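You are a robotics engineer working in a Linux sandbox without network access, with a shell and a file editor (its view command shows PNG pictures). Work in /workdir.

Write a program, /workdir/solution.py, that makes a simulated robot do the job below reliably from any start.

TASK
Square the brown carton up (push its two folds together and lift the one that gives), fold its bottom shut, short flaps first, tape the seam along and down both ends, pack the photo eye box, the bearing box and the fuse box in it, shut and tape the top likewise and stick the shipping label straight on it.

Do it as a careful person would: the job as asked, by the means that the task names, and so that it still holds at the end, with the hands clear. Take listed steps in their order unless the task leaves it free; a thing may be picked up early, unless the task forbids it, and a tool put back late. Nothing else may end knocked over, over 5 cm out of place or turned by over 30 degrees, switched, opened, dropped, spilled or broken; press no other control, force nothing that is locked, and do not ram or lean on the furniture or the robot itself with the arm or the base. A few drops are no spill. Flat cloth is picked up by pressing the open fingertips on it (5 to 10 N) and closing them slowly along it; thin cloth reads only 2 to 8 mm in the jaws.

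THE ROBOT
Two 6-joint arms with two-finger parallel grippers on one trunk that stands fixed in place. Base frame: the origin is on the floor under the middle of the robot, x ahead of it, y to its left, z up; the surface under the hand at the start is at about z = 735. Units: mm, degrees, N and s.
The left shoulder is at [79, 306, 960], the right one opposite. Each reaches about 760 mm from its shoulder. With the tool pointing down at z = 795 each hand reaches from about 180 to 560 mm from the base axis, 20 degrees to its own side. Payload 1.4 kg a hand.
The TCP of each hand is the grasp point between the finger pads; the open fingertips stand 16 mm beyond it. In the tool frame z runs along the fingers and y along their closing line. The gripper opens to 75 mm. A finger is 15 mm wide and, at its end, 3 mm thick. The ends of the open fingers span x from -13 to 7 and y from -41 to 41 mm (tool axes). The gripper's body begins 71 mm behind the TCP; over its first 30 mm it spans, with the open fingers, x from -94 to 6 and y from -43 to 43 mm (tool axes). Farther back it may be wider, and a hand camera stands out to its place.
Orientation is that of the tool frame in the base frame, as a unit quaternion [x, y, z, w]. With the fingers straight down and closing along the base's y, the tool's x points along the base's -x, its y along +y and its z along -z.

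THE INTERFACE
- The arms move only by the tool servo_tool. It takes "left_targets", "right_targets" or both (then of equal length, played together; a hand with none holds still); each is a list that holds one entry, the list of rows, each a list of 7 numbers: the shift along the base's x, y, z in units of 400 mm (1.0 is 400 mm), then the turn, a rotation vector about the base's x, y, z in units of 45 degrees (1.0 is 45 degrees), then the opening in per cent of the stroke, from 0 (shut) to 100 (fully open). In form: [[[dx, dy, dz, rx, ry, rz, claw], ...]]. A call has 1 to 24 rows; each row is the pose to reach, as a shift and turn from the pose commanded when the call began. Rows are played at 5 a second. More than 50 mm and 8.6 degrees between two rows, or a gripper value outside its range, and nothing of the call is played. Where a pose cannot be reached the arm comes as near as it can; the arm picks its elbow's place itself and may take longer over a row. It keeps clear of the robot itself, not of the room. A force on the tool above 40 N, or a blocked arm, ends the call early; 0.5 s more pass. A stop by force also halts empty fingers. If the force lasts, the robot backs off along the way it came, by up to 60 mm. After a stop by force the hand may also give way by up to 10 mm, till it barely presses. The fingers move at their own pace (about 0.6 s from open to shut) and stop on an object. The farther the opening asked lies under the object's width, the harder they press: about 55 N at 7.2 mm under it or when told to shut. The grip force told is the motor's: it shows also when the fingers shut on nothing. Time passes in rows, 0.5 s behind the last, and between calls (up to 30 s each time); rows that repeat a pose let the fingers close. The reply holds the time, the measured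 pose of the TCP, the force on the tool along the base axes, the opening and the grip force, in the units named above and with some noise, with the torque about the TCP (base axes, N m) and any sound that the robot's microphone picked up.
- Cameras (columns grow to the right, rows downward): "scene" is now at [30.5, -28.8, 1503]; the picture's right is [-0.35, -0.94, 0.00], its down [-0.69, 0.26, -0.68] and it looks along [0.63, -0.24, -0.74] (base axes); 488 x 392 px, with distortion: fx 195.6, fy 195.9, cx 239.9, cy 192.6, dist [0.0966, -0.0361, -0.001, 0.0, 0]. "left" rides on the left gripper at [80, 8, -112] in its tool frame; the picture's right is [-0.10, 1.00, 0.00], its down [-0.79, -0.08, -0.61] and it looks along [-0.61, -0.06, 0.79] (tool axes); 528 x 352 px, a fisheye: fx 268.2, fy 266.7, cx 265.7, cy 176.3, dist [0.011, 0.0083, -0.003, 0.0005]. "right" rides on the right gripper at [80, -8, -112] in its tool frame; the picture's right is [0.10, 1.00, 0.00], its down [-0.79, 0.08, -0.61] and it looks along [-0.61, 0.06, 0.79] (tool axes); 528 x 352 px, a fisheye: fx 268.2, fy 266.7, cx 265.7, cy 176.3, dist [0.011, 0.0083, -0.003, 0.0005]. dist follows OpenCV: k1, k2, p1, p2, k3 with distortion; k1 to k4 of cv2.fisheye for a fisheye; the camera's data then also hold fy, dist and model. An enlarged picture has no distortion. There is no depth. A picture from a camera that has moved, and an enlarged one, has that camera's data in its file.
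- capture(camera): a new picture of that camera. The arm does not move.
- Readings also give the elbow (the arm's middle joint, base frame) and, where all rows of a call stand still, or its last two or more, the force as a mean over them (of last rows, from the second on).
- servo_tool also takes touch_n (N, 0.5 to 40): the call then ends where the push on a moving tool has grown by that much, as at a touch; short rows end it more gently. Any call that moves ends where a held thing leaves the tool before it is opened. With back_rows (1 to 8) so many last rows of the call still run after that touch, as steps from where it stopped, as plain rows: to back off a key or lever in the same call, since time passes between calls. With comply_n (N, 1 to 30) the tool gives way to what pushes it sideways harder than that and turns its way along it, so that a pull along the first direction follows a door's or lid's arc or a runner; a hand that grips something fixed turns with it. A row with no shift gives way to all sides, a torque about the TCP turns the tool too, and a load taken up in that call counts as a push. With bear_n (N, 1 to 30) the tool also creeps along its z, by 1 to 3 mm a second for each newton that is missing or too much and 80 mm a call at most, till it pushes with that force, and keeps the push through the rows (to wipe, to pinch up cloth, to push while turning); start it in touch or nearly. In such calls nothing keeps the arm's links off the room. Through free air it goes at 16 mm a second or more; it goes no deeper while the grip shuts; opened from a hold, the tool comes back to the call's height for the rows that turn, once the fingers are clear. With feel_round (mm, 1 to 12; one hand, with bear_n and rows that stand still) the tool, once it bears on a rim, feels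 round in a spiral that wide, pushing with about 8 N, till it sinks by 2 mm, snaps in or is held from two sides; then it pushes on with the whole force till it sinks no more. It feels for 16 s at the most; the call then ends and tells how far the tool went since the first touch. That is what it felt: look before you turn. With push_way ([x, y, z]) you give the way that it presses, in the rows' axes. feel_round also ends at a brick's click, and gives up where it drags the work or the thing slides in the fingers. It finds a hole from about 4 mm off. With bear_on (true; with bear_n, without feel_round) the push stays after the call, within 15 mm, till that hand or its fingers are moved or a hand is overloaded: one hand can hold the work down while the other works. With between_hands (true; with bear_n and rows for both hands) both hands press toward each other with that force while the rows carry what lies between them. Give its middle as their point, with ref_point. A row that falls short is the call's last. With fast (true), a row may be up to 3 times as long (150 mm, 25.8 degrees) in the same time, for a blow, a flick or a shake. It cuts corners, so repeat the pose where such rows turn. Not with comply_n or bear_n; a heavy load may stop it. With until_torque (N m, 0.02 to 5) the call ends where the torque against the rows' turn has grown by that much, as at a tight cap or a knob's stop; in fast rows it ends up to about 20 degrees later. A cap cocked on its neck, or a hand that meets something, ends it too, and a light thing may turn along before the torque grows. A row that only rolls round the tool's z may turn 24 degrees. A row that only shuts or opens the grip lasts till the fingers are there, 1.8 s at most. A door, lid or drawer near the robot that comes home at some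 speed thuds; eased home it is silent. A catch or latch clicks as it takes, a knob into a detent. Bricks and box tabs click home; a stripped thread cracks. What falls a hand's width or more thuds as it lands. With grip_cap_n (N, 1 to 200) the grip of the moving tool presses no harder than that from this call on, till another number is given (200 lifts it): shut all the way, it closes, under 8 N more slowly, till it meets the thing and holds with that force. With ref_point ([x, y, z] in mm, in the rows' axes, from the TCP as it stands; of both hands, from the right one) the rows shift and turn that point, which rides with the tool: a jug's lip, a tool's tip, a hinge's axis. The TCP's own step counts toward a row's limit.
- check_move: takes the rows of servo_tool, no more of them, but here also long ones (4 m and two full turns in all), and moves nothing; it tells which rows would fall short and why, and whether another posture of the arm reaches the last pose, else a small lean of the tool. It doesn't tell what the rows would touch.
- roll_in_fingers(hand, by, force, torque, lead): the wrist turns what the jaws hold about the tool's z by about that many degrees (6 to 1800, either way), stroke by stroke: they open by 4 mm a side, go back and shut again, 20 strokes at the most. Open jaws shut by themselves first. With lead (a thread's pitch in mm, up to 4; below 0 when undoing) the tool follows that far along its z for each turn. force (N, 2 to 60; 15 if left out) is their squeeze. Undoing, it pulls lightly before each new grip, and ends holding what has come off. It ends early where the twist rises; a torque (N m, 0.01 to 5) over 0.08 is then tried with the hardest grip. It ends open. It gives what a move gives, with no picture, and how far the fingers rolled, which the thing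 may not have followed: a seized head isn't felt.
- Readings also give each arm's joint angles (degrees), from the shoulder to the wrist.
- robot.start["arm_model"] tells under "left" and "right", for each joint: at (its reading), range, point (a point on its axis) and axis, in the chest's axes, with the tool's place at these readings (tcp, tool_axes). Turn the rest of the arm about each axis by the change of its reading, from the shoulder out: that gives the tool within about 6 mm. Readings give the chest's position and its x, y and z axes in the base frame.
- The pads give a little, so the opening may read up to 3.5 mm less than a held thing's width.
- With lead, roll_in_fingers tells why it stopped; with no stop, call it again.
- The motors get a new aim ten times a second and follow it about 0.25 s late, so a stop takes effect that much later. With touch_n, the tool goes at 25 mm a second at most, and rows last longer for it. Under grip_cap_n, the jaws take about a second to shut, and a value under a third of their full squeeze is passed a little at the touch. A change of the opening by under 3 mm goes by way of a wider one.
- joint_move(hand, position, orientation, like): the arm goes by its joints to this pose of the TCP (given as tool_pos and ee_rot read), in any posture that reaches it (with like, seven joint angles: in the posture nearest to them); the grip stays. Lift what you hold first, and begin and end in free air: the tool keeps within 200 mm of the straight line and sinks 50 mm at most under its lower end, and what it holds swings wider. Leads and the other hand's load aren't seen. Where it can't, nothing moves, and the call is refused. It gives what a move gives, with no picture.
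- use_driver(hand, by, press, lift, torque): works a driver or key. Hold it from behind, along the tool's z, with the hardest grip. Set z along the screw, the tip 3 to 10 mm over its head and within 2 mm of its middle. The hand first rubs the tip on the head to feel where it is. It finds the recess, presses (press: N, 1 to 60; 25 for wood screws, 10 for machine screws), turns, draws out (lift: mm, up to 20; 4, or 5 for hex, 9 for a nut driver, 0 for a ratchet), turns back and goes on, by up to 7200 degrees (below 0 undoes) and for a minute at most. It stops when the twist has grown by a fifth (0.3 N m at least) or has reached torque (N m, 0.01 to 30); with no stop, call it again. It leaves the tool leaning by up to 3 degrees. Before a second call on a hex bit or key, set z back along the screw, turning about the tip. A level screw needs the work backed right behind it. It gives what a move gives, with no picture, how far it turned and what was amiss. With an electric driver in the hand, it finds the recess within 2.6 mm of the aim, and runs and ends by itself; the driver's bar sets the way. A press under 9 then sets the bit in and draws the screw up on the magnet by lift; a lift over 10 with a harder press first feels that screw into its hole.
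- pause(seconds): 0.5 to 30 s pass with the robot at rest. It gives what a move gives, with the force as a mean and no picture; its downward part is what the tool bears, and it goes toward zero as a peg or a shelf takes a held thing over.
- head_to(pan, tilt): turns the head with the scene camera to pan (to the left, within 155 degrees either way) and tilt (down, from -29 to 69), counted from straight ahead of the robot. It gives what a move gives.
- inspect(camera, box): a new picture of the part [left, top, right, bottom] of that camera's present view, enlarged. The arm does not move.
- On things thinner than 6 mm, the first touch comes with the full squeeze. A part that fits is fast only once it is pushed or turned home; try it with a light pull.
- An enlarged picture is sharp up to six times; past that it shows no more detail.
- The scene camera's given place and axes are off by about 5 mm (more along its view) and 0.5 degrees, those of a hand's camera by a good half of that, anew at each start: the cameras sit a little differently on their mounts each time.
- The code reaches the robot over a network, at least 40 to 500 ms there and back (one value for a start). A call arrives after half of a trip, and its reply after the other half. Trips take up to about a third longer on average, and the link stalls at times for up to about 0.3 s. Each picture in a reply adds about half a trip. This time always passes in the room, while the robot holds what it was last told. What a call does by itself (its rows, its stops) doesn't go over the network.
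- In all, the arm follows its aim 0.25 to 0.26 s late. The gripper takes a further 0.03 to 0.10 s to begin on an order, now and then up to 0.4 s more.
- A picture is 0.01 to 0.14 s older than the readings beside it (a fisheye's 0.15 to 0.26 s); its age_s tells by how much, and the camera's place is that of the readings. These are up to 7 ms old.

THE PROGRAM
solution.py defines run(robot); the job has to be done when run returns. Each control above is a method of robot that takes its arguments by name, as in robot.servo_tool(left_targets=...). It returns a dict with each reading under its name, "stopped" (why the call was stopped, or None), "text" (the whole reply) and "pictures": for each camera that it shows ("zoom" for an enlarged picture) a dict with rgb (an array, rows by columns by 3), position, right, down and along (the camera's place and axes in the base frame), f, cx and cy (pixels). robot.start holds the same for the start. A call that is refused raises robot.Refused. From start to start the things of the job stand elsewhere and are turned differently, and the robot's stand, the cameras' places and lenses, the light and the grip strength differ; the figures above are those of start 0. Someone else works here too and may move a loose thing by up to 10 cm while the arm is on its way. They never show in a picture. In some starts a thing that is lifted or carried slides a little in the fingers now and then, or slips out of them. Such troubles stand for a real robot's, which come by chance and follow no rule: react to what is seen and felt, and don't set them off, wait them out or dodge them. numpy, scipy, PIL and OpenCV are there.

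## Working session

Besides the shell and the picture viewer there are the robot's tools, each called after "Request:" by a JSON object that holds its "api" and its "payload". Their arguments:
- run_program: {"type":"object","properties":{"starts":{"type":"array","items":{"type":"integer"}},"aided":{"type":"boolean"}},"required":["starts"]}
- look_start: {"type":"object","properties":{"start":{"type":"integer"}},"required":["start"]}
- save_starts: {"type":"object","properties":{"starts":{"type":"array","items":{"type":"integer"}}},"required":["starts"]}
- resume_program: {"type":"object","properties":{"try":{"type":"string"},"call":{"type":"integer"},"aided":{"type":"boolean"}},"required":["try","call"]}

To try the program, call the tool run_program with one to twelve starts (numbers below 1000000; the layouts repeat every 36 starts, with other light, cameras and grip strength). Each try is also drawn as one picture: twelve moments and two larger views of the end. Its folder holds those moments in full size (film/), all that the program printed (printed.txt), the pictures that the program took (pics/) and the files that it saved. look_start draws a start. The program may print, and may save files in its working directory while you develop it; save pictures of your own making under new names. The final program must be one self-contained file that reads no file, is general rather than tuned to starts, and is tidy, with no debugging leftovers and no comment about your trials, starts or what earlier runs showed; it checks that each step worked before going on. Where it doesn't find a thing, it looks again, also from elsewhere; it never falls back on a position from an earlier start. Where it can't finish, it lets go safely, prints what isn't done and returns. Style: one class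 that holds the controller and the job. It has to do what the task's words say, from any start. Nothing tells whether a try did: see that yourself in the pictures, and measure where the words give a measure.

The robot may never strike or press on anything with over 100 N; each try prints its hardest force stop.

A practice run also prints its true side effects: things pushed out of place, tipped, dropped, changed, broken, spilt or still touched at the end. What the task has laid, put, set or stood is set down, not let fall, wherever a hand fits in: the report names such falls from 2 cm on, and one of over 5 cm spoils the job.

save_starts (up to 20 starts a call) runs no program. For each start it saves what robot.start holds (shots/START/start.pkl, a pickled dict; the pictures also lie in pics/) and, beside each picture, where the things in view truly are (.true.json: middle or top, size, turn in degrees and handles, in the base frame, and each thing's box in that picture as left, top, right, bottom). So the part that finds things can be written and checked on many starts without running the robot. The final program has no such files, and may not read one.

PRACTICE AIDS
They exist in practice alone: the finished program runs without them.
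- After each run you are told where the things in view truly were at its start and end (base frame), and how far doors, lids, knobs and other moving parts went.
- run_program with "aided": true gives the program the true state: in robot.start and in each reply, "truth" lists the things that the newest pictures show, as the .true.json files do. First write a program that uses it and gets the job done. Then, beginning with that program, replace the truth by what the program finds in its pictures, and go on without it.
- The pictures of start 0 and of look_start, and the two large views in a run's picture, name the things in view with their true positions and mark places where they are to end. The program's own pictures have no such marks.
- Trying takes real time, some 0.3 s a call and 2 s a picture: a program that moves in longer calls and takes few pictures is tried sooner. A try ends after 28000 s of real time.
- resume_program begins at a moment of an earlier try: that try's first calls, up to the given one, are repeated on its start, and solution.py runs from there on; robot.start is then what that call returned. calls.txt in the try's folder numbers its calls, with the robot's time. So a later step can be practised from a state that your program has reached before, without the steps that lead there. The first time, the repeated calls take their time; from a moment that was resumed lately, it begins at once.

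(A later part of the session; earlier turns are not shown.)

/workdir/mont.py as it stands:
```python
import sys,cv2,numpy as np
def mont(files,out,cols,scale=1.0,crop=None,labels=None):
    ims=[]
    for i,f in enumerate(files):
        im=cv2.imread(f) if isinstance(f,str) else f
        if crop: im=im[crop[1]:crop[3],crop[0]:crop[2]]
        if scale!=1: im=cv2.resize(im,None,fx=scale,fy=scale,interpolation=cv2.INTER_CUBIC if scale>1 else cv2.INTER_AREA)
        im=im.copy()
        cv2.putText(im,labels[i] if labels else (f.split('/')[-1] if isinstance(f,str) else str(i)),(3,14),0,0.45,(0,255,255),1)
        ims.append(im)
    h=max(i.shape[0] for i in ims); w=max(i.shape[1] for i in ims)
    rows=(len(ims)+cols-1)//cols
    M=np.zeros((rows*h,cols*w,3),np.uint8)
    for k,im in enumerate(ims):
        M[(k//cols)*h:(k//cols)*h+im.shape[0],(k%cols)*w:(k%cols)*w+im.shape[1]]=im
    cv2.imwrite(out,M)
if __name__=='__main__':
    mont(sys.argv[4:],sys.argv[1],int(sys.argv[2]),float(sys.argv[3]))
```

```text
truly, at the start (base frame, mm): brown carton middle [326.0, -247.0, 737.0], turned -104.0 degrees; photo eye box middle [265.0, 48.0, 754.0], turned -20.0 degrees; brown carton inside top [283.0, -236.0, 813.0], turned -104.0 degrees; bearing box middle [407.0, 243.0, 750.0], turned 147.0 degrees; fuse box middle [385.0, 72.0, 748.0], turned 4.0 degrees; shipping label middle [557.0, 89.0, 810.0], turned -69.0 degrees; brown carton left wall middle [335.0, -213.0, 743.0], turned to 2.0 degrees (shut 90.0, open 0.0); brown carton left bottom flap middle [253.0, -192.0, 743.0], turned to 0.0 degrees (shut 90.0, open 0.0); brown carton left top flap middle [417.0, -235.0, 743.0], turned to 0.0 degrees (shut 90.0, open 0.0); brown carton front bottom flap middle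 [240.0, -225.0, 737.0], turned to 0.0 degrees (shut 90.0, open 0.0); brown carton front top flap middle [412.0, -270.0, 737.0], turned to 0.0 degrees (shut 90.0, open 0.0); brown carton back wall middle [289.0, -393.0, 746.0], turned to 178.0 degrees (shut 90.0, open 0.0); brown carton back bottom flap middle [203.0, -370.0, 746.0], turned to 0.0 degrees (shut 90.0, open 0.0); brown carton back top flap middle [375.0, -415.0, 746.0], turned to 0.0 degrees (shut 90.0, open 0.0); carton leaflet middle [656.0, -249.0, 868.0], turned -90.0 degrees; red tape gun middle [451.0, -537.0, 764.0], turned 0.0 degrees
truly, at the end (base frame, mm): brown carton middle [326.0, -247.0, 737.0], turned -104.0 degrees; photo eye box middle [265.0, 48.0, 754.0], turned -20.0 degrees; brown carton inside top [283.0, -236.0, 813.0], turned -104.0 degrees; bearing box middle [407.0, 243.0, 750.0], turned 147.0 degrees; fuse box middle [385.0, 72.0, 748.0], turned 4.0 degrees; shipping label middle [557.0, 89.0, 810.0], turned -69.0 degrees; brown carton back bottom flap middle [203.0, -370.0, 746.0], turned to 0.0 degrees (shut 90.0, open 0.0); brown carton back wall middle [289.0, -393.0, 746.0], turned to 178.0 degrees (shut 90.0, open 0.0); brown carton back top flap middle [375.0, -415.0, 746.0], turned to 0.0 degrees (shut 90.0, open 0.0); red tape gun middle [451.0, -537.0, 764.0], turned 0.0 degrees; brown carton front bottom flap middle [240.0, -225.0, 737.0], turned to 0.0 degrees (shut 90.0, open 0.0); brown carton left bottom flap middle [253.0, -192.0, 743.0], turned to 0.0 degrees (shut 90.0, open 0.0); brown carton left wall middle [335.0, -213.0, 743.0], turned to 2.0 degrees (shut 90.0, open 0.0); brown carton front top flap middle [412.0, -270.0, 737.0], turned to 0.0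 degrees (shut 90.0, open 0.0); brown carton left top flap middle [417.0, -235.0, 743.0], turned to 0.0 degrees (shut 90.0, open 0.0)
truly, parts that move: brown carton left wall turns from 90 (shut) to 0 (open) degrees: 2 at the start, 2 to 2 on the way, 2 at the end; brown carton left bottom flap turns from 90 (shut) to 0 (open) degrees: 0 at the start, 0 to 0 on the way, 0 at the end; brown carton left top flap turns from 90 (shut) to 0 (open) degrees: 0 at the start, 0 to 0 on the way, 0 at the end; brown carton front bottom flap turns from 90 (shut) to 0 (open) degrees: 0 at the start, 0 to 0 on the way, 0 at the end; brown carton front top flap turns from 90 (shut) to 0 (open) degrees: 0 at the start, 0 to 0 on the way, 0 at the end; brown carton back wall turns from 90 (shut) to 0 (open) degrees: 178 at the start, 178 to 178 on the way, 178 at the end; brown carton back bottom flap turns from 90 (shut) to 0 (open) degrees: 0 at the start, 0 to 0 on the way, 0 at the end; brown carton back top flap turns from 90 (shut) to 0 (open) degrees: 0 at the start, 0 to 0 on the way, 0 at the end

start 1: the program ran to its end; ended at 88 s after 47 calls; force stops 0; side effects: none; picture: runs/036_start1/film.png
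truly, at the start (base frame, mm): brown carton middle [337.0, -237.0, 737.0], turned -68.0 degrees; photo eye box middle [316.0, 56.0, 754.0], turned -19.0 degrees; brown carton inside top [296.0, -254.0, 813.0], turned -68.0 degrees; bearing box middle [434.0, 218.0, 750.0], turned 107.0 degrees; fuse box middle [563.0, -106.0, 748.0], turned -180.0 degrees; shipping label middle [568.0, 33.0, 810.0], turned -68.0 degrees; brown carton left wall middle [324.0, -204.0, 743.0], turned to 2.0 degrees (shut 90.0, open 0.0); brown carton front bottom flap middle [255.0, -270.0, 737.0], turned to 0.0 degrees (shut 90.0, open 0.0); brown carton back wall middle [394.0, -375.0, 746.0], turned to 178.0 degrees (shut 90.0, open 0.0); brown carton front top flap middle [420.0, -203.0, 737.0], turned to 0.0 degrees (shut 90.0, open 0.0); brown carton left bottom flap middle [245.0, -236.0, 743.0], turned to 0.0 degrees (shut 90.0, open 0.0); brown carton left top flap middle [403.0, -172.0, 743.0], turned to 0.0 degrees (shut 90.0, open 0.0); brown carton back bottom flap middle [312.0, -409.0, 746.0], turned to 0.0 degrees (shut 90.0, open 0.0); brown carton back top flap middle [476.0, -342.0, 746.0], turned to 0.0 degrees (shut 90.0, open 0.0); carton leaflet middle [652.0, -434.0, 868.0], turned -89.0 degrees; label feeder middle [592.0, 43.0, 772.0], turned -68.0 degrees
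truly, at the end (base frame, mm): brown carton middle [337.0, -237.0, 737.0], turned -68.0 degrees; photo eye box middle [316.0, 56.0, 754.0], turned -19.0 degrees; brown carton inside top [296.0, -254.0, 813.0], turned -68.0 degrees; bearing box middle [434.0, 218.0, 750.0], turned 107.0 degrees; fuse box middle [563.0, -106.0, 748.0], turned -180.0 degrees; shipping label middle [568.0, 33.0, 810.0], turned -68.0 degrees; brown carton back bottom flap middle [312.0, -409.0, 746.0], turned to 0.0 degrees (shut 90.0, open 0.0); red tape gun middle [371.0, -626.0, 764.0], turned 3.0 degrees; brown carton back wall middle [394.0, -375.0, 746.0], turned to 178.0 degrees (shut 90.0, open 0.0); brown carton front bottom flap middle [255.0, -270.0, 737.0], turned to 0.0 degrees (shut 90.0, open 0.0); brown carton left bottom flap middle [245.0, -236.0, 743.0], turned to 0.0 degrees (shut 90.0, open 0.0); brown carton left wall middle [324.0, -204.0, 743.0], turned to 2.0 degrees (shut 90.0, open 0.0); brown carton back top flap middle [476.0, -342.0, 746.0], turned to 0.0 degrees (shut 90.0, open 0.0)
truly, parts that move: brown carton left wall turns from 90 (shut) to 0 (open) degrees: 2 at the start, 2 to 2 on the way, 2 at the end; brown carton front bottom flap turns from 90 (shut) to 0 (open) degrees: 0 at the start, 0 to 0 on the way, 0 at the end; brown carton back wall turns from 90 (shut) to 0 (open) degrees: 178 at the start, 178 to 178 on the way, 178 at the end; brown carton front top flap turns from 90 (shut) to 0 (open) degrees: 0 at the start, 0 to 0 on the way, 0 at the end; brown carton left bottom flap turns from 90 (shut) to 0 (open) degrees: 0 at the start, 0 to 0 on the way, 0 at the end; brown carton left top flap turns from 90 (shut) to 0 (open) degrees: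 0 at the start, 0 to 0 on the way, 0 at the end; brown carton back bottom flap turns from 90 (shut) to 0 (open) degrees: 0 at the start, 0 to 0 on the way, 0 at the end; brown carton back top flap turns from 90 (shut) to 0 (open) degrees: 0 at the start, 0 to 0 on the way, 0 at the end

start 4: the program crashed; ended at 6 s after 10 calls; force stops 0; side effects: none; picture: runs/036_start4/film.png
truly, at the start (base frame, mm): brown carton middle [483.0, -238.0, 737.0], turned -92.0 degrees; photo eye box middle [459.0, -36.0, 754.0], turned 130.0 degrees; brown carton inside top [438.0, -236.0, 813.0], turned -92.0 degrees; bearing box middle [617.0, 7.0, 750.0], turned -5.0 degrees; fuse box middle [641.0, 113.0, 748.0], turned 56.0 degrees; shipping label middle [745.0, -105.0, 810.0], turned -71.0 degrees; brown carton front bottom flap middle [394.0, -234.0, 737.0], turned to 0.0 degrees (shut 90.0, open 0.0); brown carton back bottom flap middle [388.0, -384.0, 746.0], turned to 0.0 degrees (shut 90.0, open 0.0); brown carton left bottom flap middle [399.0, -200.0, 743.0], turned to 0.0 degrees (shut 90.0, open 0.0); brown carton left wall middle [484.0, -203.0, 743.0], turned to 2.0 degrees (shut 90.0, open 0.0); brown carton back wall middle [477.0, -388.0, 746.0], turned to 178.0 degrees (shut 90.0, open 0.0); brown carton front top flap middle [572.0, -241.0, 737.0], turned to 0.0 degrees (shut 90.0, open 0.0); brown carton left top flap middle [569.0, -206.0, 743.0], turned to 0.0 degrees (shut 90.0, open 0.0); brown carton back top flap middle [566.0, -391.0, 746.0], turned to 0.0 degrees (shut 90.0, open 0.0)
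truly, at the end (base frame, mm): brown carton middle [483.0, -238.0, 737.0], turned -92.0 degrees; photo eye box middle [459.0, -36.0, 754.0], turned 130.0 degrees; brown carton inside top [438.0, -236.0, 813.0], turned -92.0 degrees; bearing box middle [617.0, 7.0, 750.0], turned -5.0 degrees; fuse box middle [641.0, 113.0, 748.0], turned 56.0 degrees; shipping label middle [745.0, -105.0, 810.0], turned -71.0 degrees; brown carton back bottom flap middle [388.0, -384.0, 746.0], turned to 0.0 degrees (shut 90.0, open 0.0); brown carton back wall middle [477.0, -388.0, 746.0], turned to 178.0 degrees (shut 90.0, open 0.0); brown carton front bottom flap middle [394.0, -234.0, 737.0], turned to 0.0 degrees (shut 90.0, open 0.0)
truly, parts that move: brown carton front bottom flap turns from 90 (shut) to 0 (open) degrees: 0 at the start, 0 to 0 on the way, 0 at the end; brown carton back bottom flap turns from 90 (shut) to 0 (open) degrees: 0 at the start, 0 to 0 on the way, 0 at the end; brown carton left bottom flap turns from 90 (shut) to 0 (open) degrees: 0 at the start, 0 to 0 on the way, 0 at the end; brown carton left wall turns from 90 (shut) to 0 (open) degrees: 2 at the start, 2 to 2 on the way, 2 at the end; brown carton back wall turns from 90 (shut) to 0 (open) degrees: 178 at the start, 178 to 178 on the way, 178 at the end; brown carton front top flap turns from 90 (shut) to 0 (open) degrees: 0 at the start, 0 to 0 on the way, 0 at the end; brown carton left top flap turns from 90 (shut) to 0 (open) degrees: 0 at the start, 0 to 0 on the way, 0 at the end; brown carton back top flap turns from 90 (shut) to 0 (open) degrees: 0 at the start, 0 to 0 on the way, 0 at the end
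Traceback (most recent call last):
  File "solution.py", line 265, in run
    for n,s in (('photo eye box',300),('bearing box',300),('fuse box',300),('shipping label',300),('red tape gun',440)): log['close'][n]=b.zoom(T[n]['centre'],s)
                                                                                                                                                ~^^^
KeyError: 'red tape gun'

start 13: the program ran to its end; ended at 61 s after 45 calls; force stops 0; side effects: none; picture: runs/036_start13/film.png
truly, at the start (base frame, mm): brown carton middle [319.0, 6.0, 737.0], turned -53.0 degrees; photo eye box middle [239.0, 201.0, 754.0], turned 82.0 degrees; brown carton inside top [283.0, -21.0, 813.0], turned -53.0 degrees; bearing box middle [420.0, 202.0, 750.0], turned 156.0 degrees; fuse box middle [305.0, 329.0, 748.0], turned -83.0 degrees; shipping label middle [570.0, 160.0, 810.0], turned -104.0 degrees; brown carton left bottom flap middle [230.0, -17.0, 743.0], turned to 0.0 degrees (shut 90.0, open 0.0); brown carton front bottom flap middle [248.0, -47.0, 737.0], turned to 0.0 degrees (shut 90.0, open 0.0); brown carton left wall middle [298.0, 34.0, 743.0], turned to 2.0 degrees (shut 90.0, open 0.0); brown carton back bottom flap middle [338.0, -167.0, 746.0], turned to 0.0 degrees (shut 90.0, open 0.0); brown carton back wall middle [409.0, -114.0, 746.0], turned to 178.0 degrees (shut 90.0, open 0.0); brown carton left top flap middle [366.0, 85.0, 743.0], turned to 0.0 degrees (shut 90.0, open 0.0); brown carton front top flap middle [390.0, 59.0, 737.0], turned to 0.0 degrees (shut 90.0, open 0.0); brown carton back top flap middle [480.0, -61.0, 746.0], turned to 0.0 degrees (shut 90.0, open 0.0); label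 feeder middle [595.0, 153.0, 772.0], turned -104.0 degrees
truly, at the end (base frame, mm): photo eye box middle [239.0, 201.0, 754.0], turned 82.0 degrees; brown carton inside top [283.0, -21.0, 813.0], turned -53.0 degrees; bearing box middle [420.0, 202.0, 750.0], turned 156.0 degrees; fuse box middle [305.0, 329.0, 748.0], turned -83.0 degrees; shipping label middle [570.0, 160.0, 810.0], turned -104.0 degrees; red tape gun middle [462.0, -523.0, 764.0], turned 13.0 degrees
truly, parts that move: brown carton left bottom flap turns from 90 (shut) to 0 (open) degrees: 0 at the start, 0 to 0 on the way, 0 at the end; brown carton front bottom flap turns from 90 (shut) to 0 (open) degrees: 0 at the start, 0 to 0 on the way, 0 at the end; brown carton left wall turns from 90 (shut) to 0 (open) degrees: 2 at the start, 2 to 2 on the way, 2 at the end; brown carton back bottom flap turns from 90 (shut) to 0 (open) degrees: 0 at the start, 0 to 0 on the way, 0 at the end; brown carton back wall turns from 90 (shut) to 0 (open) degrees: 178 at the start, 178 to 178 on the way, 178 at the end; brown carton left top flap turns from 90 (shut) to 0 (open) degrees: 0 at the start, 0 to 0 on the way, 0 at the end; brown carton front top flap turns from 90 (shut) to 0 (open) degrees: 0 at the start, 0 to 0 on the way, 0 at the end; brown carton back top flap turns from 90 (shut) to 0 (open) degrees: 0 at the start, 0 to 0 on the way, 0 at the end

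start 32: the program ran to its end; ended at 56 s after 46 calls; force stops 0; side effects: none; picture: runs/036_start32/film.png
truly, at the start (base frame, mm): brown carton middle [411.0, -275.0, 737.0], turned -90.0 degrees; photo eye box middle [285.0, -68.0, 754.0], turned -164.0 degrees; brown carton inside top [366.0, -275.0, 813.0], turned -90.0 degrees; bearing box middle [382.0, -27.0, 750.0], turned 89.0 degrees; fuse box middle [584.0, -193.0, 748.0], turned 122.0 degrees; shipping label middle [586.0, -25.0, 810.0], turned -90.0 degrees; brown carton back bottom flap middle [322.0, -425.0, 746.0], turned to 0.0 degrees (shut 90.0, open 0.0); brown carton front bottom flap middle [322.0, -275.0, 737.0], turned to 0.0 degrees (shut 90.0, open 0.0); brown carton back wall middle [411.0, -425.0, 746.0], turned to 178.0 degrees (shut 90.0, open 0.0); brown carton left bottom flap middle [326.0, -240.0, 743.0], turned to 0.0 degrees (shut 90.0, open 0.0); brown carton left wall middle [411.0, -240.0, 743.0], turned to 2.0 degrees (shut 90.0, open 0.0); brown carton back top flap middle [500.0, -425.0, 746.0], turned to 0.0 degrees (shut 90.0, open 0.0); brown carton front top flap middle [500.0, -275.0, 737.0], turned to 0.0 degrees (shut 90.0, open 0.0); brown carton left top flap middle [496.0, -240.0, 743.0], turned to 0.0 degrees (shut 90.0, open 0.0); red tape gun middle [440.0, -686.0, 764.0], turned 10.0 degrees
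truly, at the end (base frame, mm): brown carton middle [411.0, -275.0, 737.0], turned -90.0 degrees; photo eye box middle [285.0, -68.0, 754.0], turned -164.0 degrees; brown carton inside top [366.0, -275.0, 813.0], turned -90.0 degrees; bearing box middle [382.0, -27.0, 750.0], turned 89.0 degrees; fuse box middle [584.0, -193.0, 748.0], turned 122.0 degrees; shipping label middle [586.0, -25.0, 810.0], turned -90.0 degrees; brown carton back bottom flap middle [322.0, -425.0, 746.0], turned to 0.0 degrees (shut 90.0, open 0.0); brown carton back wall middle [411.0, -425.0, 746.0], turned to 178.0 degrees (shut 90.0, open 0.0); brown carton front bottom flap middle [322.0, -275.0, 737.0], turned to 0.0 degrees (shut 90.0, open 0.0); brown carton left bottom flap middle [326.0, -240.0, 743.0], turned to 0.0 degrees (shut 90.0, open 0.0); red tape gun middle [440.0, -686.0, 764.0], turned 10.0 degrees; brown carton back top flap middle [500.0, -425.0, 746.0], turned to 0.0 degrees (shut 90.0, open 0.0); brown carton left wall middle [411.0, -240.0, 743.0], turned to 2.0 degrees (shut 90.0, open 0.0)
truly, parts that move: brown carton back bottom flap turns from 90 (shut) to 0 (open) degrees: 0 at the start, 0 to 0 on the way, 0 at the end; brown carton front bottom flap turns from 90 (shut) to 0 (open) degrees: 0 at the start, 0 to 0 on the way, 0 at the end; brown carton back wall turns from 90 (shut) to 0 (open) degrees: 178 at the start, 178 to 178 on the way, 178 at the end; brown carton left bottom flap turns from 90 (shut) to 0 (open) degrees: 0 at the start, 0 to 0 on the way, 0 at the end; brown carton left wall turns from 90 (shut) to 0 (open) degrees: 2 at the start, 2 to 2 on the way, 2 at the end; brown carton back top flap turns from 90 (shut) to 0 (open)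 degrees: 0 at the start, 0 to 0 on the way, 0 at the end; brown carton front top flap turns from 90 (shut) to 0 (open) degrees: 0 at the start, 0 to 0 on the way, 0 at the end; brown carton left top flap turns from 90 (shut) to 0 (open) degrees: 0 at the start, 0 to 0 on the way, 0 at the end

start 21: the program ran to its end; ended at 66 s after 46 calls; force stops 0; side effects: none; picture: runs/036_start21/film.png
truly, at the start (base frame, mm): brown carton middle [305.0, -122.0, 737.0], turned -74.0 degrees; photo eye box middle [284.0, 66.0, 754.0], turned -24.0 degrees; brown carton inside top [262.0, -134.0, 813.0], turned -74.0 degrees; bearing box middle [384.0, 169.0, 750.0], turned -49.0 degrees; fuse box middle [444.0, 310.0, 748.0], turned -36.0 degrees; shipping label middle [527.0, 55.0, 810.0], turned -65.0 degrees; brown carton left wall middle [295.0, -88.0, 743.0], turned to 2.0 degrees (shut 90.0, open 0.0); brown carton left top flap middle [377.0, -66.0, 743.0], turned to 0.0 degrees (shut 90.0, open 0.0); brown carton left bottom flap middle [214.0, -111.0, 743.0], turned to 0.0 degrees (shut 90.0, open 0.0); brown carton front top flap middle [390.0, -98.0, 737.0], turned to 0.0 degrees (shut 90.0, open 0.0); brown carton front bottom flap middle [219.0, -146.0, 737.0], turned to 0.0 degrees (shut 90.0, open 0.0); brown carton back wall middle [345.0, -267.0, 746.0], turned to 178.0 degrees (shut 90.0, open 0.0); brown carton back top flap middle [431.0, -243.0, 746.0], turned to 0.0 degrees (shut 90.0, open 0.0); brown carton back bottom flap middle [260.0, -291.0, 746.0], turned to 0.0 degrees (shut 90.0, open 0.0); label feeder middle [551.0, 66.0, 772.0], turned -65.0 degrees; red tape gun middle [397.0, -477.0, 764.0], turned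 1.0 degrees
truly, at the end (base frame, mm): photo eye box middle [284.0, 66.0, 754.0], turned -24.0 degrees; brown carton inside top [262.0, -134.0, 813.0], turned -74.0 degrees; bearing box middle [384.0, 169.0, 750.0], turned -49.0 degrees; fuse box middle [444.0, 310.0, 748.0], turned -36.0 degrees; shipping label middle [527.0, 55.0, 810.0], turned -65.0 degrees; brown carton back bottom flap middle [260.0, -291.0, 746.0], turned to 0.0 degrees (shut 90.0, open 0.0); red tape gun middle [397.0, -477.0, 764.0], turned 1.0 degrees; brown carton back wall middle [345.0, -267.0, 746.0], turned to 178.0 degrees (shut 90.0, open 0.0); brown carton front bottom flap middle [219.0, -146.0, 737.0], turned to 0.0 degrees (shut 90.0, open 0.0); brown carton back top flap middle [431.0, -243.0, 746.0], turned to 0.0 degrees (shut 90.0, open 0.0)
truly, parts that move: brown carton left wall turns from 90 (shut) to 0 (open) degrees: 2 at the start, 2 to 2 on the way, 2 at the end; brown carton left top flap turns from 90 (shut) to 0 (open) degrees: 0 at the start, 0 to 0 on the way, 0 at the end; brown carton left bottom flap turns from 90 (shut) to 0 (open) degrees: 0 at the start, 0 to 0 on the way, 0 at the end; brown carton front top flap turns from 90 (shut) to 0 (open) degrees: 0 at the start, 0 to 0 on the way, 0 at the end; brown carton front bottom flap turns from 90 (shut) to 0 (open) degrees: 0 at the start, 0 to 0 on the way, 0 at the end; brown carton back wall turns from 90 (shut) to 0 (open) degrees: 178 at the start, 178 to 178 on the way, 178 at the end; brown carton back top flap turns from 90 (shut) to 0 (open) degrees: 0 at the start, 0 to 0 on the way, 0 at the end; brown carton back bottom flap turns from 90 (shut) to 0 (open) degrees: 0 at the start,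 0 to 0 on the way, 0 at the end

start 16: the program ran to its end; ended at 64 s after 46 calls; force stops 0; side effects: none; picture: runs/036_start16/film.png
truly, at the start (base frame, mm): brown carton middle [361.0, -275.0, 737.0], turned -90.0 degrees; photo eye box middle [262.0, -6.0, 754.0], turned 115.0 degrees; brown carton inside top [316.0, -275.0, 813.0], turned -90.0 degrees; bearing box middle [524.0, -127.0, 750.0], turned 85.0 degrees; fuse box middle [412.0, 126.0, 748.0], turned -152.0 degrees; shipping label middle [536.0, -25.0, 810.0], turned -90.0 degrees; brown carton left bottom flap middle [276.0, -240.0, 743.0], turned to 0.0 degrees (shut 90.0, open 0.0); brown carton front bottom flap middle [272.0, -275.0, 737.0], turned to 0.0 degrees (shut 90.0, open 0.0); brown carton left wall middle [361.0, -240.0, 743.0], turned to 2.0 degrees (shut 90.0, open 0.0); brown carton back bottom flap middle [272.0, -425.0, 746.0], turned to 0.0 degrees (shut 90.0, open 0.0); brown carton left top flap middle [446.0, -240.0, 743.0], turned to 0.0 degrees (shut 90.0, open 0.0); brown carton front top flap middle [450.0, -275.0, 737.0], turned to 0.0 degrees (shut 90.0, open 0.0); brown carton back wall middle [361.0, -425.0, 746.0], turned to 178.0 degrees (shut 90.0, open 0.0); brown carton back top flap middle [450.0, -425.0, 746.0], turned to 0.0 degrees (shut 90.0, open 0.0); label feeder middle [562.0, -25.0, 772.0], turned -90.0 degrees
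truly, at the end (base frame, mm): brown carton middle [361.0, -275.0, 737.0], turned -90.0 degrees; photo eye box middle [262.0, -6.0, 754.0], turned 115.0 degrees; brown carton inside top [316.0, -275.0, 813.0], turned -90.0 degrees; bearing box middle [524.0, -127.0, 750.0], turned 85.0 degrees; fuse box middle [412.0, 126.0, 748.0], turned -152.0 degrees; shipping label middle [536.0, -25.0, 810.0], turned -90.0 degrees; brown carton back bottom flap middle [272.0, -425.0, 746.0], turned to 0.0 degrees (shut 90.0, open 0.0); brown carton back wall middle [361.0, -425.0, 746.0], turned to 178.0 degrees (shut 90.0, open 0.0); brown carton front bottom flap middle [272.0, -275.0, 737.0], turned to 0.0 degrees (shut 90.0, open 0.0); brown carton left bottom flap middle [276.0, -240.0, 743.0], turned to 0.0 degrees (shut 90.0, open 0.0); brown carton back top flap middle [450.0, -425.0, 746.0], turned to 0.0 degrees (shut 90.0, open 0.0); red tape gun middle [390.0, -686.0, 764.0], turned 10.0 degrees; brown carton left wall middle [361.0, -240.0, 743.0], turned to 2.0 degrees (shut 90.0, open 0.0); brown carton front top flap middle [450.0, -275.0, 737.0], turned to 0.0 degrees (shut 90.0, open 0.0); brown carton left top flap middle [446.0, -240.0, 743.0], turned to 0.0 degrees (shut 90.0, open 0.0)
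truly, parts that move: brown carton left bottom flap turns from 90 (shut) to 0 (open) degrees: 0 at the start, 0 to 0 on the way, 0 at the end; brown carton front bottom flap turns from 90 (shut) to 0 (open) degrees: 0 at the start, 0 to 0 on the way, 0 at the end; brown carton left wall turns from 90 (shut) to 0 (open) degrees: 2 at the start, 2 to 2 on the way, 2 at the end; brown carton back bottom flap turns from 90 (shut) to 0 (open) degrees: 0 at the start, 0 to 0 on the way, 0 at the end; brown carton left top flap turns from 90 (shut) to 0 (open) degrees: 0 at the start, 0 to 0 on the way, 0 at the end; brown carton front top flap turns from 90 (shut) to 0 (open) degrees: 0 at the start, 0 to 0 on the way, 0 at the end; brown carton back wall turns from 90 (shut) to 0 (open) degrees: 178 at the start, 178 to 178 on the way, 178 at the end; brown carton back top flap turns from 90 (shut) to 0 (open) degrees: 0 at the start, 0 to 0 on the way, 0 at the end

start 2: the program ran to its end; ended at 72 s after 45 calls; force stops 0; side effects: none; picture: runs/036_start2/film.png
truly, at the start (base frame, mm): brown carton middle [452.0, -105.0, 737.0], turned -106.0 degrees; photo eye box middle [467.0, 216.0, 754.0], turned 10.0 degrees; brown carton inside top [409.0, -93.0, 813.0], turned -106.0 degrees; bearing box middle [478.0, 68.0, 750.0], turned 49.0 degrees; fuse box middle [434.0, 335.0, 748.0], turned -135.0 degrees; shipping label middle [680.0, 175.0, 810.0], turned -120.0 degrees; brown carton front bottom flap middle [367.0, -81.0, 737.0], turned to 0.0 degrees (shut 90.0, open 0.0); brown carton left bottom flap middle [380.0, -48.0, 743.0], turned to 0.0 degrees (shut 90.0, open 0.0); brown carton back bottom flap middle [325.0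, -225.0, 746.0], turned to 0.0 degrees (shut 90.0, open 0.0); brown carton left wall middle [462.0, -71.0, 743.0], turned to 2.0 degrees (shut 90.0, open 0.0); brown carton back wall middle [411.0, -249.0, 746.0], turned to 178.0 degrees (shut 90.0, open 0.0); brown carton left top flap middle [544.0, -95.0, 743.0], turned to 0.0 degrees (shut 90.0, open 0.0); brown carton front top flap middle [538.0, -130.0, 737.0], turned to 0.0 degrees (shut 90.0, open 0.0); brown carton back top flap middle [496.0, -274.0, 746.0], turned to 0.0 degrees (shut 90.0, open 0.0); label feeder middle [702.0, 162.0, 772.0], turned -120.0 degrees
truly, at the end (base frame, mm): brown carton middle [452.0, -105.0, 737.0], turned -106.0 degrees; photo eye box middle [467.0, 216.0, 754.0], turned 10.0 degrees; brown carton inside top [409.0, -93.0, 813.0], turned -106.0 degrees; bearing box middle [478.0, 68.0, 750.0], turned 49.0 degrees; fuse box middle [434.0, 335.0, 748.0], turned -135.0 degrees; shipping label middle [680.0, 175.0, 810.0], turned -120.0 degrees; brown carton right bottom flap middle [319.0, -259.0, 739.0], turned to -0.0 degrees (shut 90.0, open 0.0); brown carton back bottom flap middle [325.0, -225.0, 746.0], turned to 0.0 degrees (shut 90.0, open 0.0); brown carton right wall middle [401.0, -283.0, 739.0], turned to 2.0 degrees (shut 90.0, open 0.0); red tape gun middle [506.0, -518.0, 764.0], turned 7.0 degrees; brown carton back wall middle [411.0, -249.0, 746.0], turned to 178.0 degrees (shut 90.0, open 0.0); brown carton right top flap middle [483.0, -306.0, 739.0], turned to -0.0 degrees (shut 90.0, open 0.0)
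truly, parts that move: brown carton front bottom flap turns from 90 (shut) to 0 (open) degrees: 0 at the start, 0 to 0 on the way, 0 at the end; brown carton left bottom flap turns from 90 (shut) to 0 (open) degrees: 0 at the start, 0 to 0 on the way, 0 at the end; brown carton back bottom flap turns from 90 (shut) to 0 (open) degrees: 0 at the start, 0 to 0 on the way, 0 at the end; brown carton left wall turns from 90 (shut) to 0 (open) degrees: 2 at the start, 2 to 2 on the way, 2 at the end; brown carton back wall turns from 90 (shut) to 0 (open) degrees: 178 at the start, 178 to 178 on the way, 178 at the end; brown carton left top flap turns from 90 (shut) to 0 (open) degrees: 0 at the start, 0 to 0 on the way, 0 at the end; brown carton front top flap turns from 90 (shut) to 0 (open) degrees: 0 at the start, 0 to 0 on the way, 0 at the end; brown carton back top flap turns from 90 (shut) to 0 (open) degrees: 0 at the start, 0 to 0 on the way, 0 at the end

start 34: the program crashed; ended at 7 s after 10 calls; force stops 0; side effects: none; picture: runs/036_start34/film.png
truly, at the start (base frame, mm): photo eye box middle [428.0, -16.0, 754.0], turned 96.0 degrees; brown carton inside top [490.0, -225.0, 813.0], turned -105.0 degrees; bearing box middle [478.0, 148.0, 750.0], turned -20.0 degrees; fuse box middle [516.0, 15.0, 748.0], turned -83.0 degrees; shipping label middle [745.0, -81.0, 810.0], turned -57.0 degrees; brown carton back bottom flap middle [408.0, -358.0, 746.0], turned to 0.0 degrees (shut 90.0, open 0.0); brown carton front bottom flap middle [447.0, -213.0, 737.0], turned to 0.0 degrees (shut 90.0, open 0.0); brown carton left bottom flap middle [460.0, -180.0, 743.0], turned to 0.0 degrees (shut 90.0, open 0.0); brown carton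 right bottom flap middle [402.0, -393.0, 739.0], turned to -0.0 degrees (shut 90.0, open 0.0); brown carton back wall middle [494.0, -381.0, 746.0], turned to 178.0 degrees (shut 90.0, open 0.0); brown carton left wall middle [542.0, -203.0, 743.0], turned to 2.0 degrees (shut 90.0, open 0.0); brown carton back top flap middle [579.0, -405.0, 746.0], turned to 0.0 degrees (shut 90.0, open 0.0); brown carton left top flap middle [624.0, -225.0, 743.0], turned to 0.0 degrees (shut 90.0, open 0.0); brown carton front top flap middle [618.0, -260.0, 737.0], turned to 0.0 degrees (shut 90.0, open 0.0)
truly, at the end (base frame, mm): photo eye box middle [428.0, -16.0, 754.0], turned 96.0 degrees; brown carton inside top [490.0, -225.0, 813.0], turned -105.0 degrees; bearing box middle [478.0, 148.0, 750.0], turned -20.0 degrees; fuse box middle [516.0, 15.0, 748.0], turned -83.0 degrees; shipping label middle [745.0, -81.0, 810.0], turned -57.0 degrees; brown carton right bottom flap middle [402.0, -393.0, 739.0], turned to -0.0 degrees (shut 90.0, open 0.0); brown carton back bottom flap middle [408.0, -358.0, 746.0], turned to 0.0 degrees (shut 90.0, open 0.0); brown carton back wall middle [494.0, -381.0, 746.0], turned to 178.0 degrees (shut 90.0, open 0.0)
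truly, parts that move: brown carton back bottom flap turns from 90 (shut) to 0 (open) degrees: 0 at the start, 0 to 0 on the way, 0 at the end; brown carton front bottom flap turns from 90 (shut) to 0 (open) degrees: 0 at the start, 0 to 0 on the way, 0 at the end; brown carton left bottom flap turns from 90 (shut) to 0 (open) degrees: 0 at the start, 0 to 0 on the way, 0 at the end; brown carton right bottom flap turns from 90 (shut) to 0 (open) degrees: -0 at the start, -0 to -0 on the way, -0 at the end; brown carton back wall turns from 90 (shut) to 0 (open) degrees: 178 at the start, 178 to 178 on the way, 178 at the end; brown carton left wall turns from 90 (shut) to 0 (open) degrees: 2 at the start, 2 to 2 on the way, 2 at the end; brown carton back top flap turns from 90 (shut) to 0 (open) degrees: 0 at the start, 0 to 0 on the way, 0 at the end; brown carton left top flap turns from 90 (shut) to 0 (open) degrees: 0 at the start, 0 to 0 on the way, 0 at the end
Traceback (most recent call last):
  File "solution.py", line 265, in run
    for n,s in (('photo eye box',300),('bearing box',300),('fuse box',300),('shipping label',300),('red tape gun',440)): log['close'][n]=b.zoom(T[n]['centre'],s)
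                                                                                                                                                ~^^^
KeyError: 'red tape gun'
```

```bash
cd /workdir && ls runs/036_start27 runs/036_start27/pics | head -60; python3 mont.py v/m.png 4 0.8 runs/036_start{19,4,34,27,26,8,1,13}/pics/*_scene.png 2>&1 | tail -2; ls runs/036_start19/pics
```

```text
runs/036_start27:
calls.txt
film
film.png
log.pkl
pics
printed.txt
solution.py

runs/036_start27/pics:
000_left.json
000_left.png
000_right.json
000_right.png
000_scene.json
000_scene.png
003_scene.json
003_scene.png
004_zoom.json
004_zoom.png
005_zoom.json
005_zoom.png
006_zoom.json
006_zoom.png
007_zoom.json
007_zoom.png
008_zoom.json
008_zoom.png
009_zoom.json
009_zoom.png
010_zoom.json
010_zoom.png
011_zoom.json
011_zoom.png
014_left.json
014_left.png
016_left.json
016_left.png
018_left.json
018_left.png
021_left.json
021_left.png
023_left.json
023_left.png
025_left.json
025_left.png
028_left.json
028_left.png
032_left.json
032_left.png
037_right.json
037_right.png
040_right.json
040_right.png
042_right.json
042_right.png
045_right.json
045_right.png
047_right.json
047_right.png
000_left.json
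000_left.png
000_right.json
000_right.png
000_scene.json
000_scene.png
003_scene.json
003_scene.png
004_zoom.json
004_zoom.png
005_zoom.json
005_zoom.png
006_zoom.json
006_zoom.png
007_zoom.json
007_zoom.png
008_zoom.json
008_zoom.png
009_zoom.json
009_zoom.png
010_zoom.json
010_zoom.png
```

```bash
cd /workdir && python3 mont.py v/m.png 4 0.95 runs/036_start{19,4,34,27,26,8,1,13,32,21,16,2}/pics/003_scene.png
```

```text
[ WARN:0@0.051] global loadsave.cpp:275 findDecoder imread_('runs/036_start1/pics/003_scene.png'): can't open/read file: check file path/integrity
Traceback (most recent call last):
  File "/workdir/mont.py", line 18, in <module>
    mont(sys.argv[4:],sys.argv[1],int(sys.argv[2]),float(sys.argv[3]))
    ~~~~^^^^^^^^^^^^^^^^^^^^^^^^^^^^^^^^^^^^^^^^^^^^^^^^^^^^^^^^^^^^^^
  File "/workdir/mont.py", line 7, in mont
    if scale!=1: im=cv2.resize(im,None,fx=scale,fy=scale,interpolation=cv2.INTER_CUBIC if scale>1 else cv2.INTER_AREA)
                    ~~~~~~~~~~^^^^^^^^^^^^^^^^^^^^^^^^^^^^^^^^^^^^^^^^^^^^^^^^^^^^^^^^^^^^^^^^^^^^^^^^^^^^^^^^^^^^^^^^
cv2.error: OpenCV(4.12.0) /io/opencv/modules/imgproc/src/resize.cpp:4208: error: (-215:Assertion failed) !ssize.empty() in function 'resize'
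```

View /workdir/v/m.png

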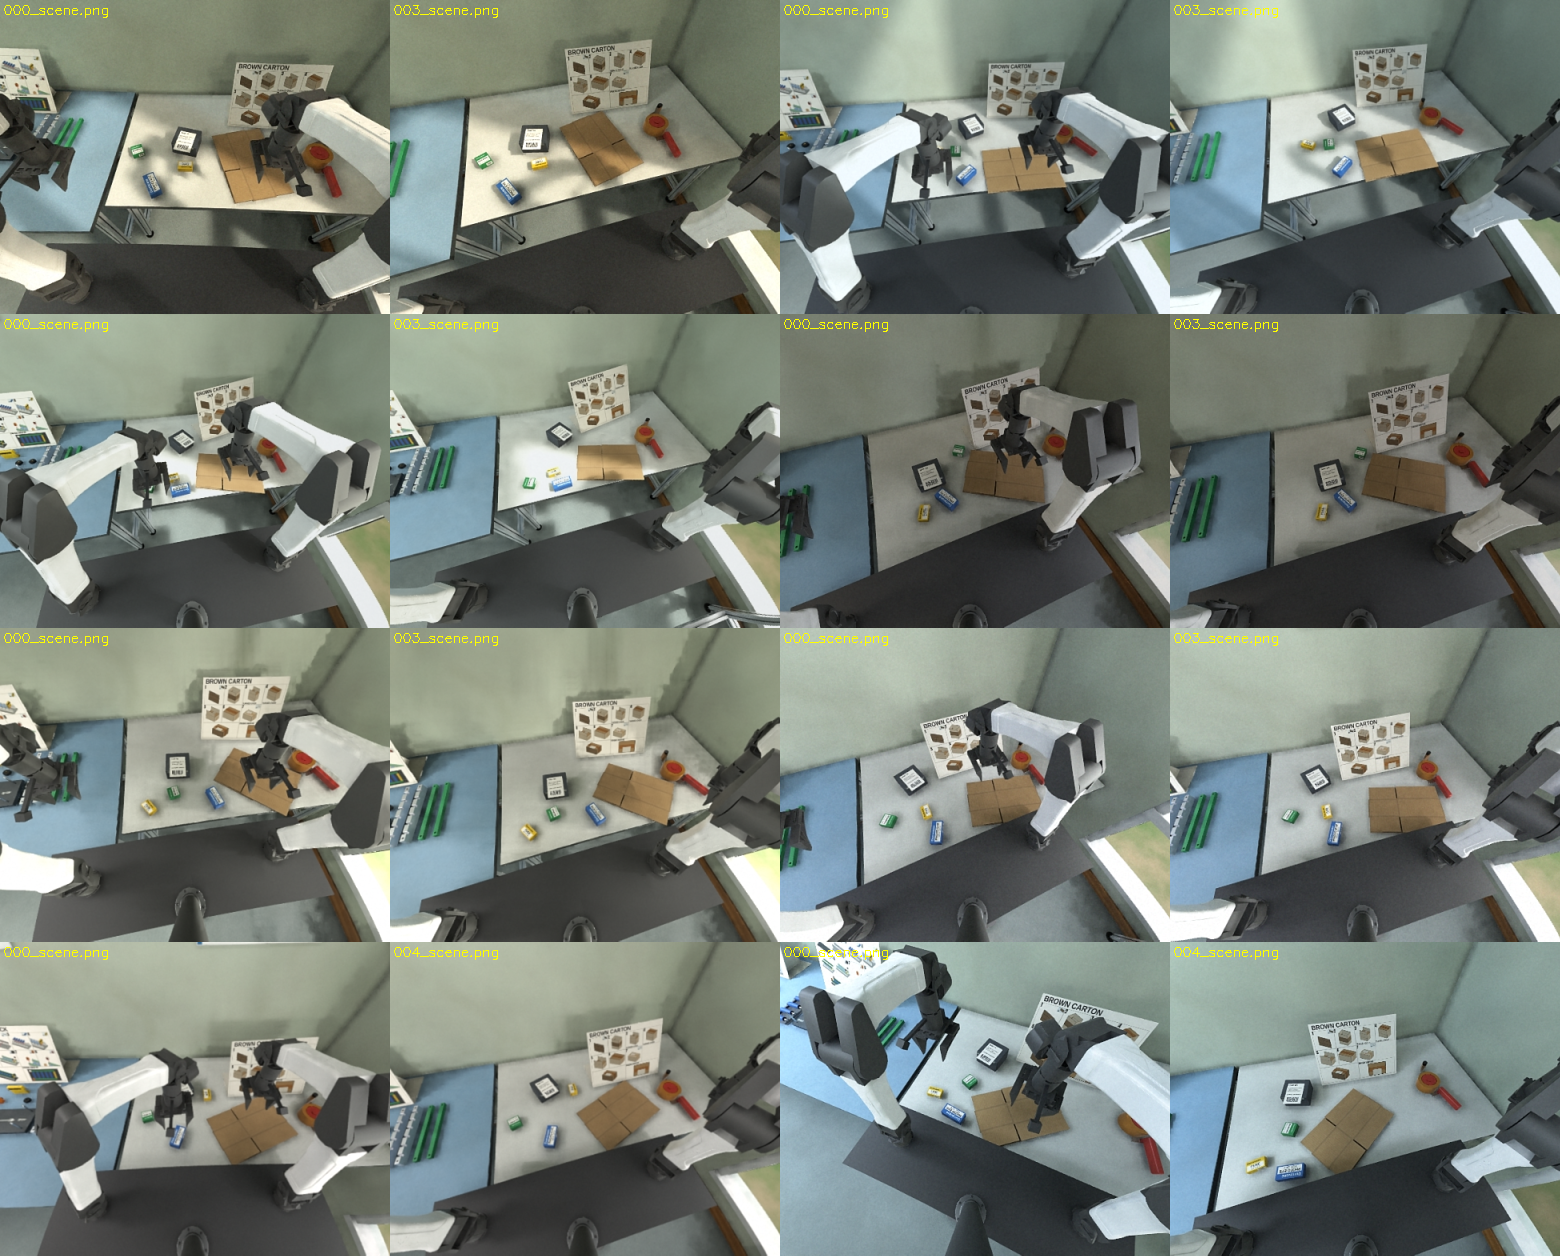

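```bash
cd /workdir && python3 mont.py v/m.png 4 0.8 runs/036_start27/pics/*_zoom.png runs/036_start2/pics/*_zoom.png; python3 mont.py v/m2.png 4 0.74 runs/036_start27/pics/0[1-9]*_{left,right}.png; cat vis0.py
```

```text
from L import *
from scipy.optimize import least_squares
from scipy.ndimage import map_coordinates
def rays(cam,uv):
    x=(uv[:,0]-cam['cx'])/cam['f']; y=(uv[:,1]-cam['cy'])/cam.get('fy',cam['f'])
    m=cam.get('model');k=cam.get('dist')
    if m=='fisheye':
        td=np.hypot(x,y)+1e-9;t=td.copy()
        for _ in range(6): t=td/(1+k[0]*t**2+k[1]*t**4+k[2]*t**6+k[3]*t**8)
        d=np.column_stack([x/td*np.sin(t),y/td*np.sin(t),np.cos(t)])
    else:
        if m=='radial':
            x,y=cv2.undistortPoints(np.column_stack([x,y])[:,None],np.eye(3),np.array(k,float))[:,0].T
        d=np.column_stack([x,y,np.ones_like(x)])
    d=d@np.array([cam['right'],cam['down'],cam['along']])
    return d/np.linalg.norm(d,axis=1)[:,None]
def hit(parts,o,d):
    best=np.full(len(d),np.inf)
    for R,c,h in parts:
        oo=(o-c)@R; dd=d@R; dd=np.where(abs(dd)<1e-9,1e-9,dd)
        a=(-h-oo)/dd;b=(h-oo)/dd
        t0=np.minimum(a,b).max(1);t1=np.maximum(a,b).min(1)
        best=np.where((t0<t1)&(t0>0),np.minimum(best,t0),best)
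    return best
def flat(t=3.4,hl=51.,hs=47.5,fl=75.,gap=2.6,ext=0.):
    # carton frame: x from the left fold to the right, y to the top flaps, z up; origin under the middle of the front wall
    parts=[]
    A=np.array([-110,0,t/2]);Bq=np.array([110,0,t/2]);
    def panel(p,q,h):
        e=unit(q-p);R=np.column_stack([e,Y,np.cross(e,Y)]);L=np.linalg.norm(q-p);c=(p+q)/2
        parts.append((R,c,np.array([L/2+ext,h,t/2])))
        for s in(-1,1): parts.append((R,c+s*Y*(h+fl/2),np.array([L/2-gap,fl/2,t/2])))
    panel(A,Bq,hl);panel(Bq,np.array([260,0,7.]),hs)
    panel(np.array([40,0,10.8]),np.array([260,0,10.8]),hl);panel(np.array([-110,0,5.4]),np.array([40,0,10.8]),hs)
    return parts
def place(parts,R,p): return [(R@a,p+R@c,h) for a,c,h in parts]
def edge_points(parts,step):
    I,Pl,Tl=[],[],[]
    for i,(R,c,h) in enumerate(parts):
        for a in range(3):
            n=int(2*h[a]/step)
            b,cx=(a+1)%3,(a+2)%3
            for sb in(-1,1):
                for sc in(-1,1):
                    for t in (np.arange(n)+.5)/max(n,1)*2-1:
                        p=np.zeros(3);p[a]=t;p[b]=sb;p[cx]=sc
                        I.append(i);Pl.append(p);Tl.append(np.eye(3)[a])
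    return np.array(I),np.array(Pl),np.array(Tl)
def world(parts,I,Pl):
    R=np.array([p[0] for p in parts])[I];c=np.array([p[1] for p in parts])[I];h=np.array([p[2] for p in parts])[I]
    return c+np.einsum('nij,nj->ni',R,Pl*h)
def silhouette(cam,parts,step=8,eps=.15):
    I,Pl,Tl=edge_points(parts,step)
    P=world(parts,I,Pl);uv=project(cam,P);t=project(cam,world(parts,I,Pl+Tl*.01))-uv
    n=np.column_stack([t[:,1],-t[:,0]]);n/=np.linalg.norm(n,axis=1)[:,None]+1e-12
    o=np.array(cam['position'])
    a=np.isfinite(hit(parts,o,rays(cam,uv+n*eps)));b=np.isfinite(hit(parts,o,rays(cam,uv-n*eps)))
    n[a]*=-1
    k=(a!=b)&~np.isfinite(hit(parts,o,rays(cam,uv+n*3)))
    H,W=cam['rgb'].shape[:2]
    k&=(uv[:,0]>4)&(uv[:,0]<W-4)&(uv[:,1]>4)&(uv[:,1]<H-4)
    return I[k],Pl[k],uv[k],n[k]
def chroma(rgb):
    f=rgb.astype(np.float32)+6
    return np.log(f[...,0]/f[...,2]),f.mean(2)
def moved(cam,x):
    R=mat(x[3:]); return dict(cam,position=np.array(cam['position'])+x[:3],right=R@cam['right'],down=R@cam['down'],along=R@cam['along'])
def search(cam,uv,n,rng):
    a,l=chroma(cam['rgb']); a=np.clip(a,0.1,.6)
    s=np.arange(-rng-3,rng+3.01,.5); pts=uv[:,None]+n[:,None]*s[None,:,None]
    A=map_coordinates(a,[pts[...,1],pts[...,0]],order=1,cval=np.nan);Lm=map_coordinates(l,[pts[...,1],pts[...,0]],order=1,cval=np.nan)
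    k=np.r_[np.ones(4),0,-np.ones(4)]/4
    G=np.array([np.correlate(r,k,'same') for r in A]); G[:,:6]=0;G[:,-6:]=0; G=np.nan_to_num(G)
    out=np.roll(Lm,-5,1); G=np.where(out>0.75*np.roll(Lm,5,1),G,0)
    j=G.argmax(1);r=np.arange(len(j));j=np.clip(j,1,len(s)-2)
    g0,g1,g2=G[r,j-1],G[r,j],G[r,j+1]
    d=s[j]+.5*np.clip(.5*(g0-g2)/(g0-2*g1+g2-1e-9),-1,1)
    return d,g1>.15
def fit_cam(cam,parts,x=None,ranges=(35,20,10,5,3,3)):
    x=np.zeros(6) if x is None else x
    for rg in ranges:
        c=moved(cam,x);I,Pl,uv,n=silhouette(c,parts);d,ok=search(c,uv,n,rg)
        if ok.sum()<20: return x,9,0,None
        P=world(parts,I[ok],Pl[ok]);tgt=(uv+n*d[:,None])[ok];n=n[ok]
        f=least_squares(lambda x:np.r_[((project(moved(cam,x),P)-tgt)*n).sum(1),x/np.array([40,40,40,10,10,10])],x,loss='cauchy',f_scale=max(.5,rg/6))
        x=f.x
    cov=np.linalg.inv(f.jac.T@f.jac)
    return x,np.median(abs(f.fun[:-6])),ok.sum(),(tgt,np.sqrt(np.diag(cov))*.5)
```

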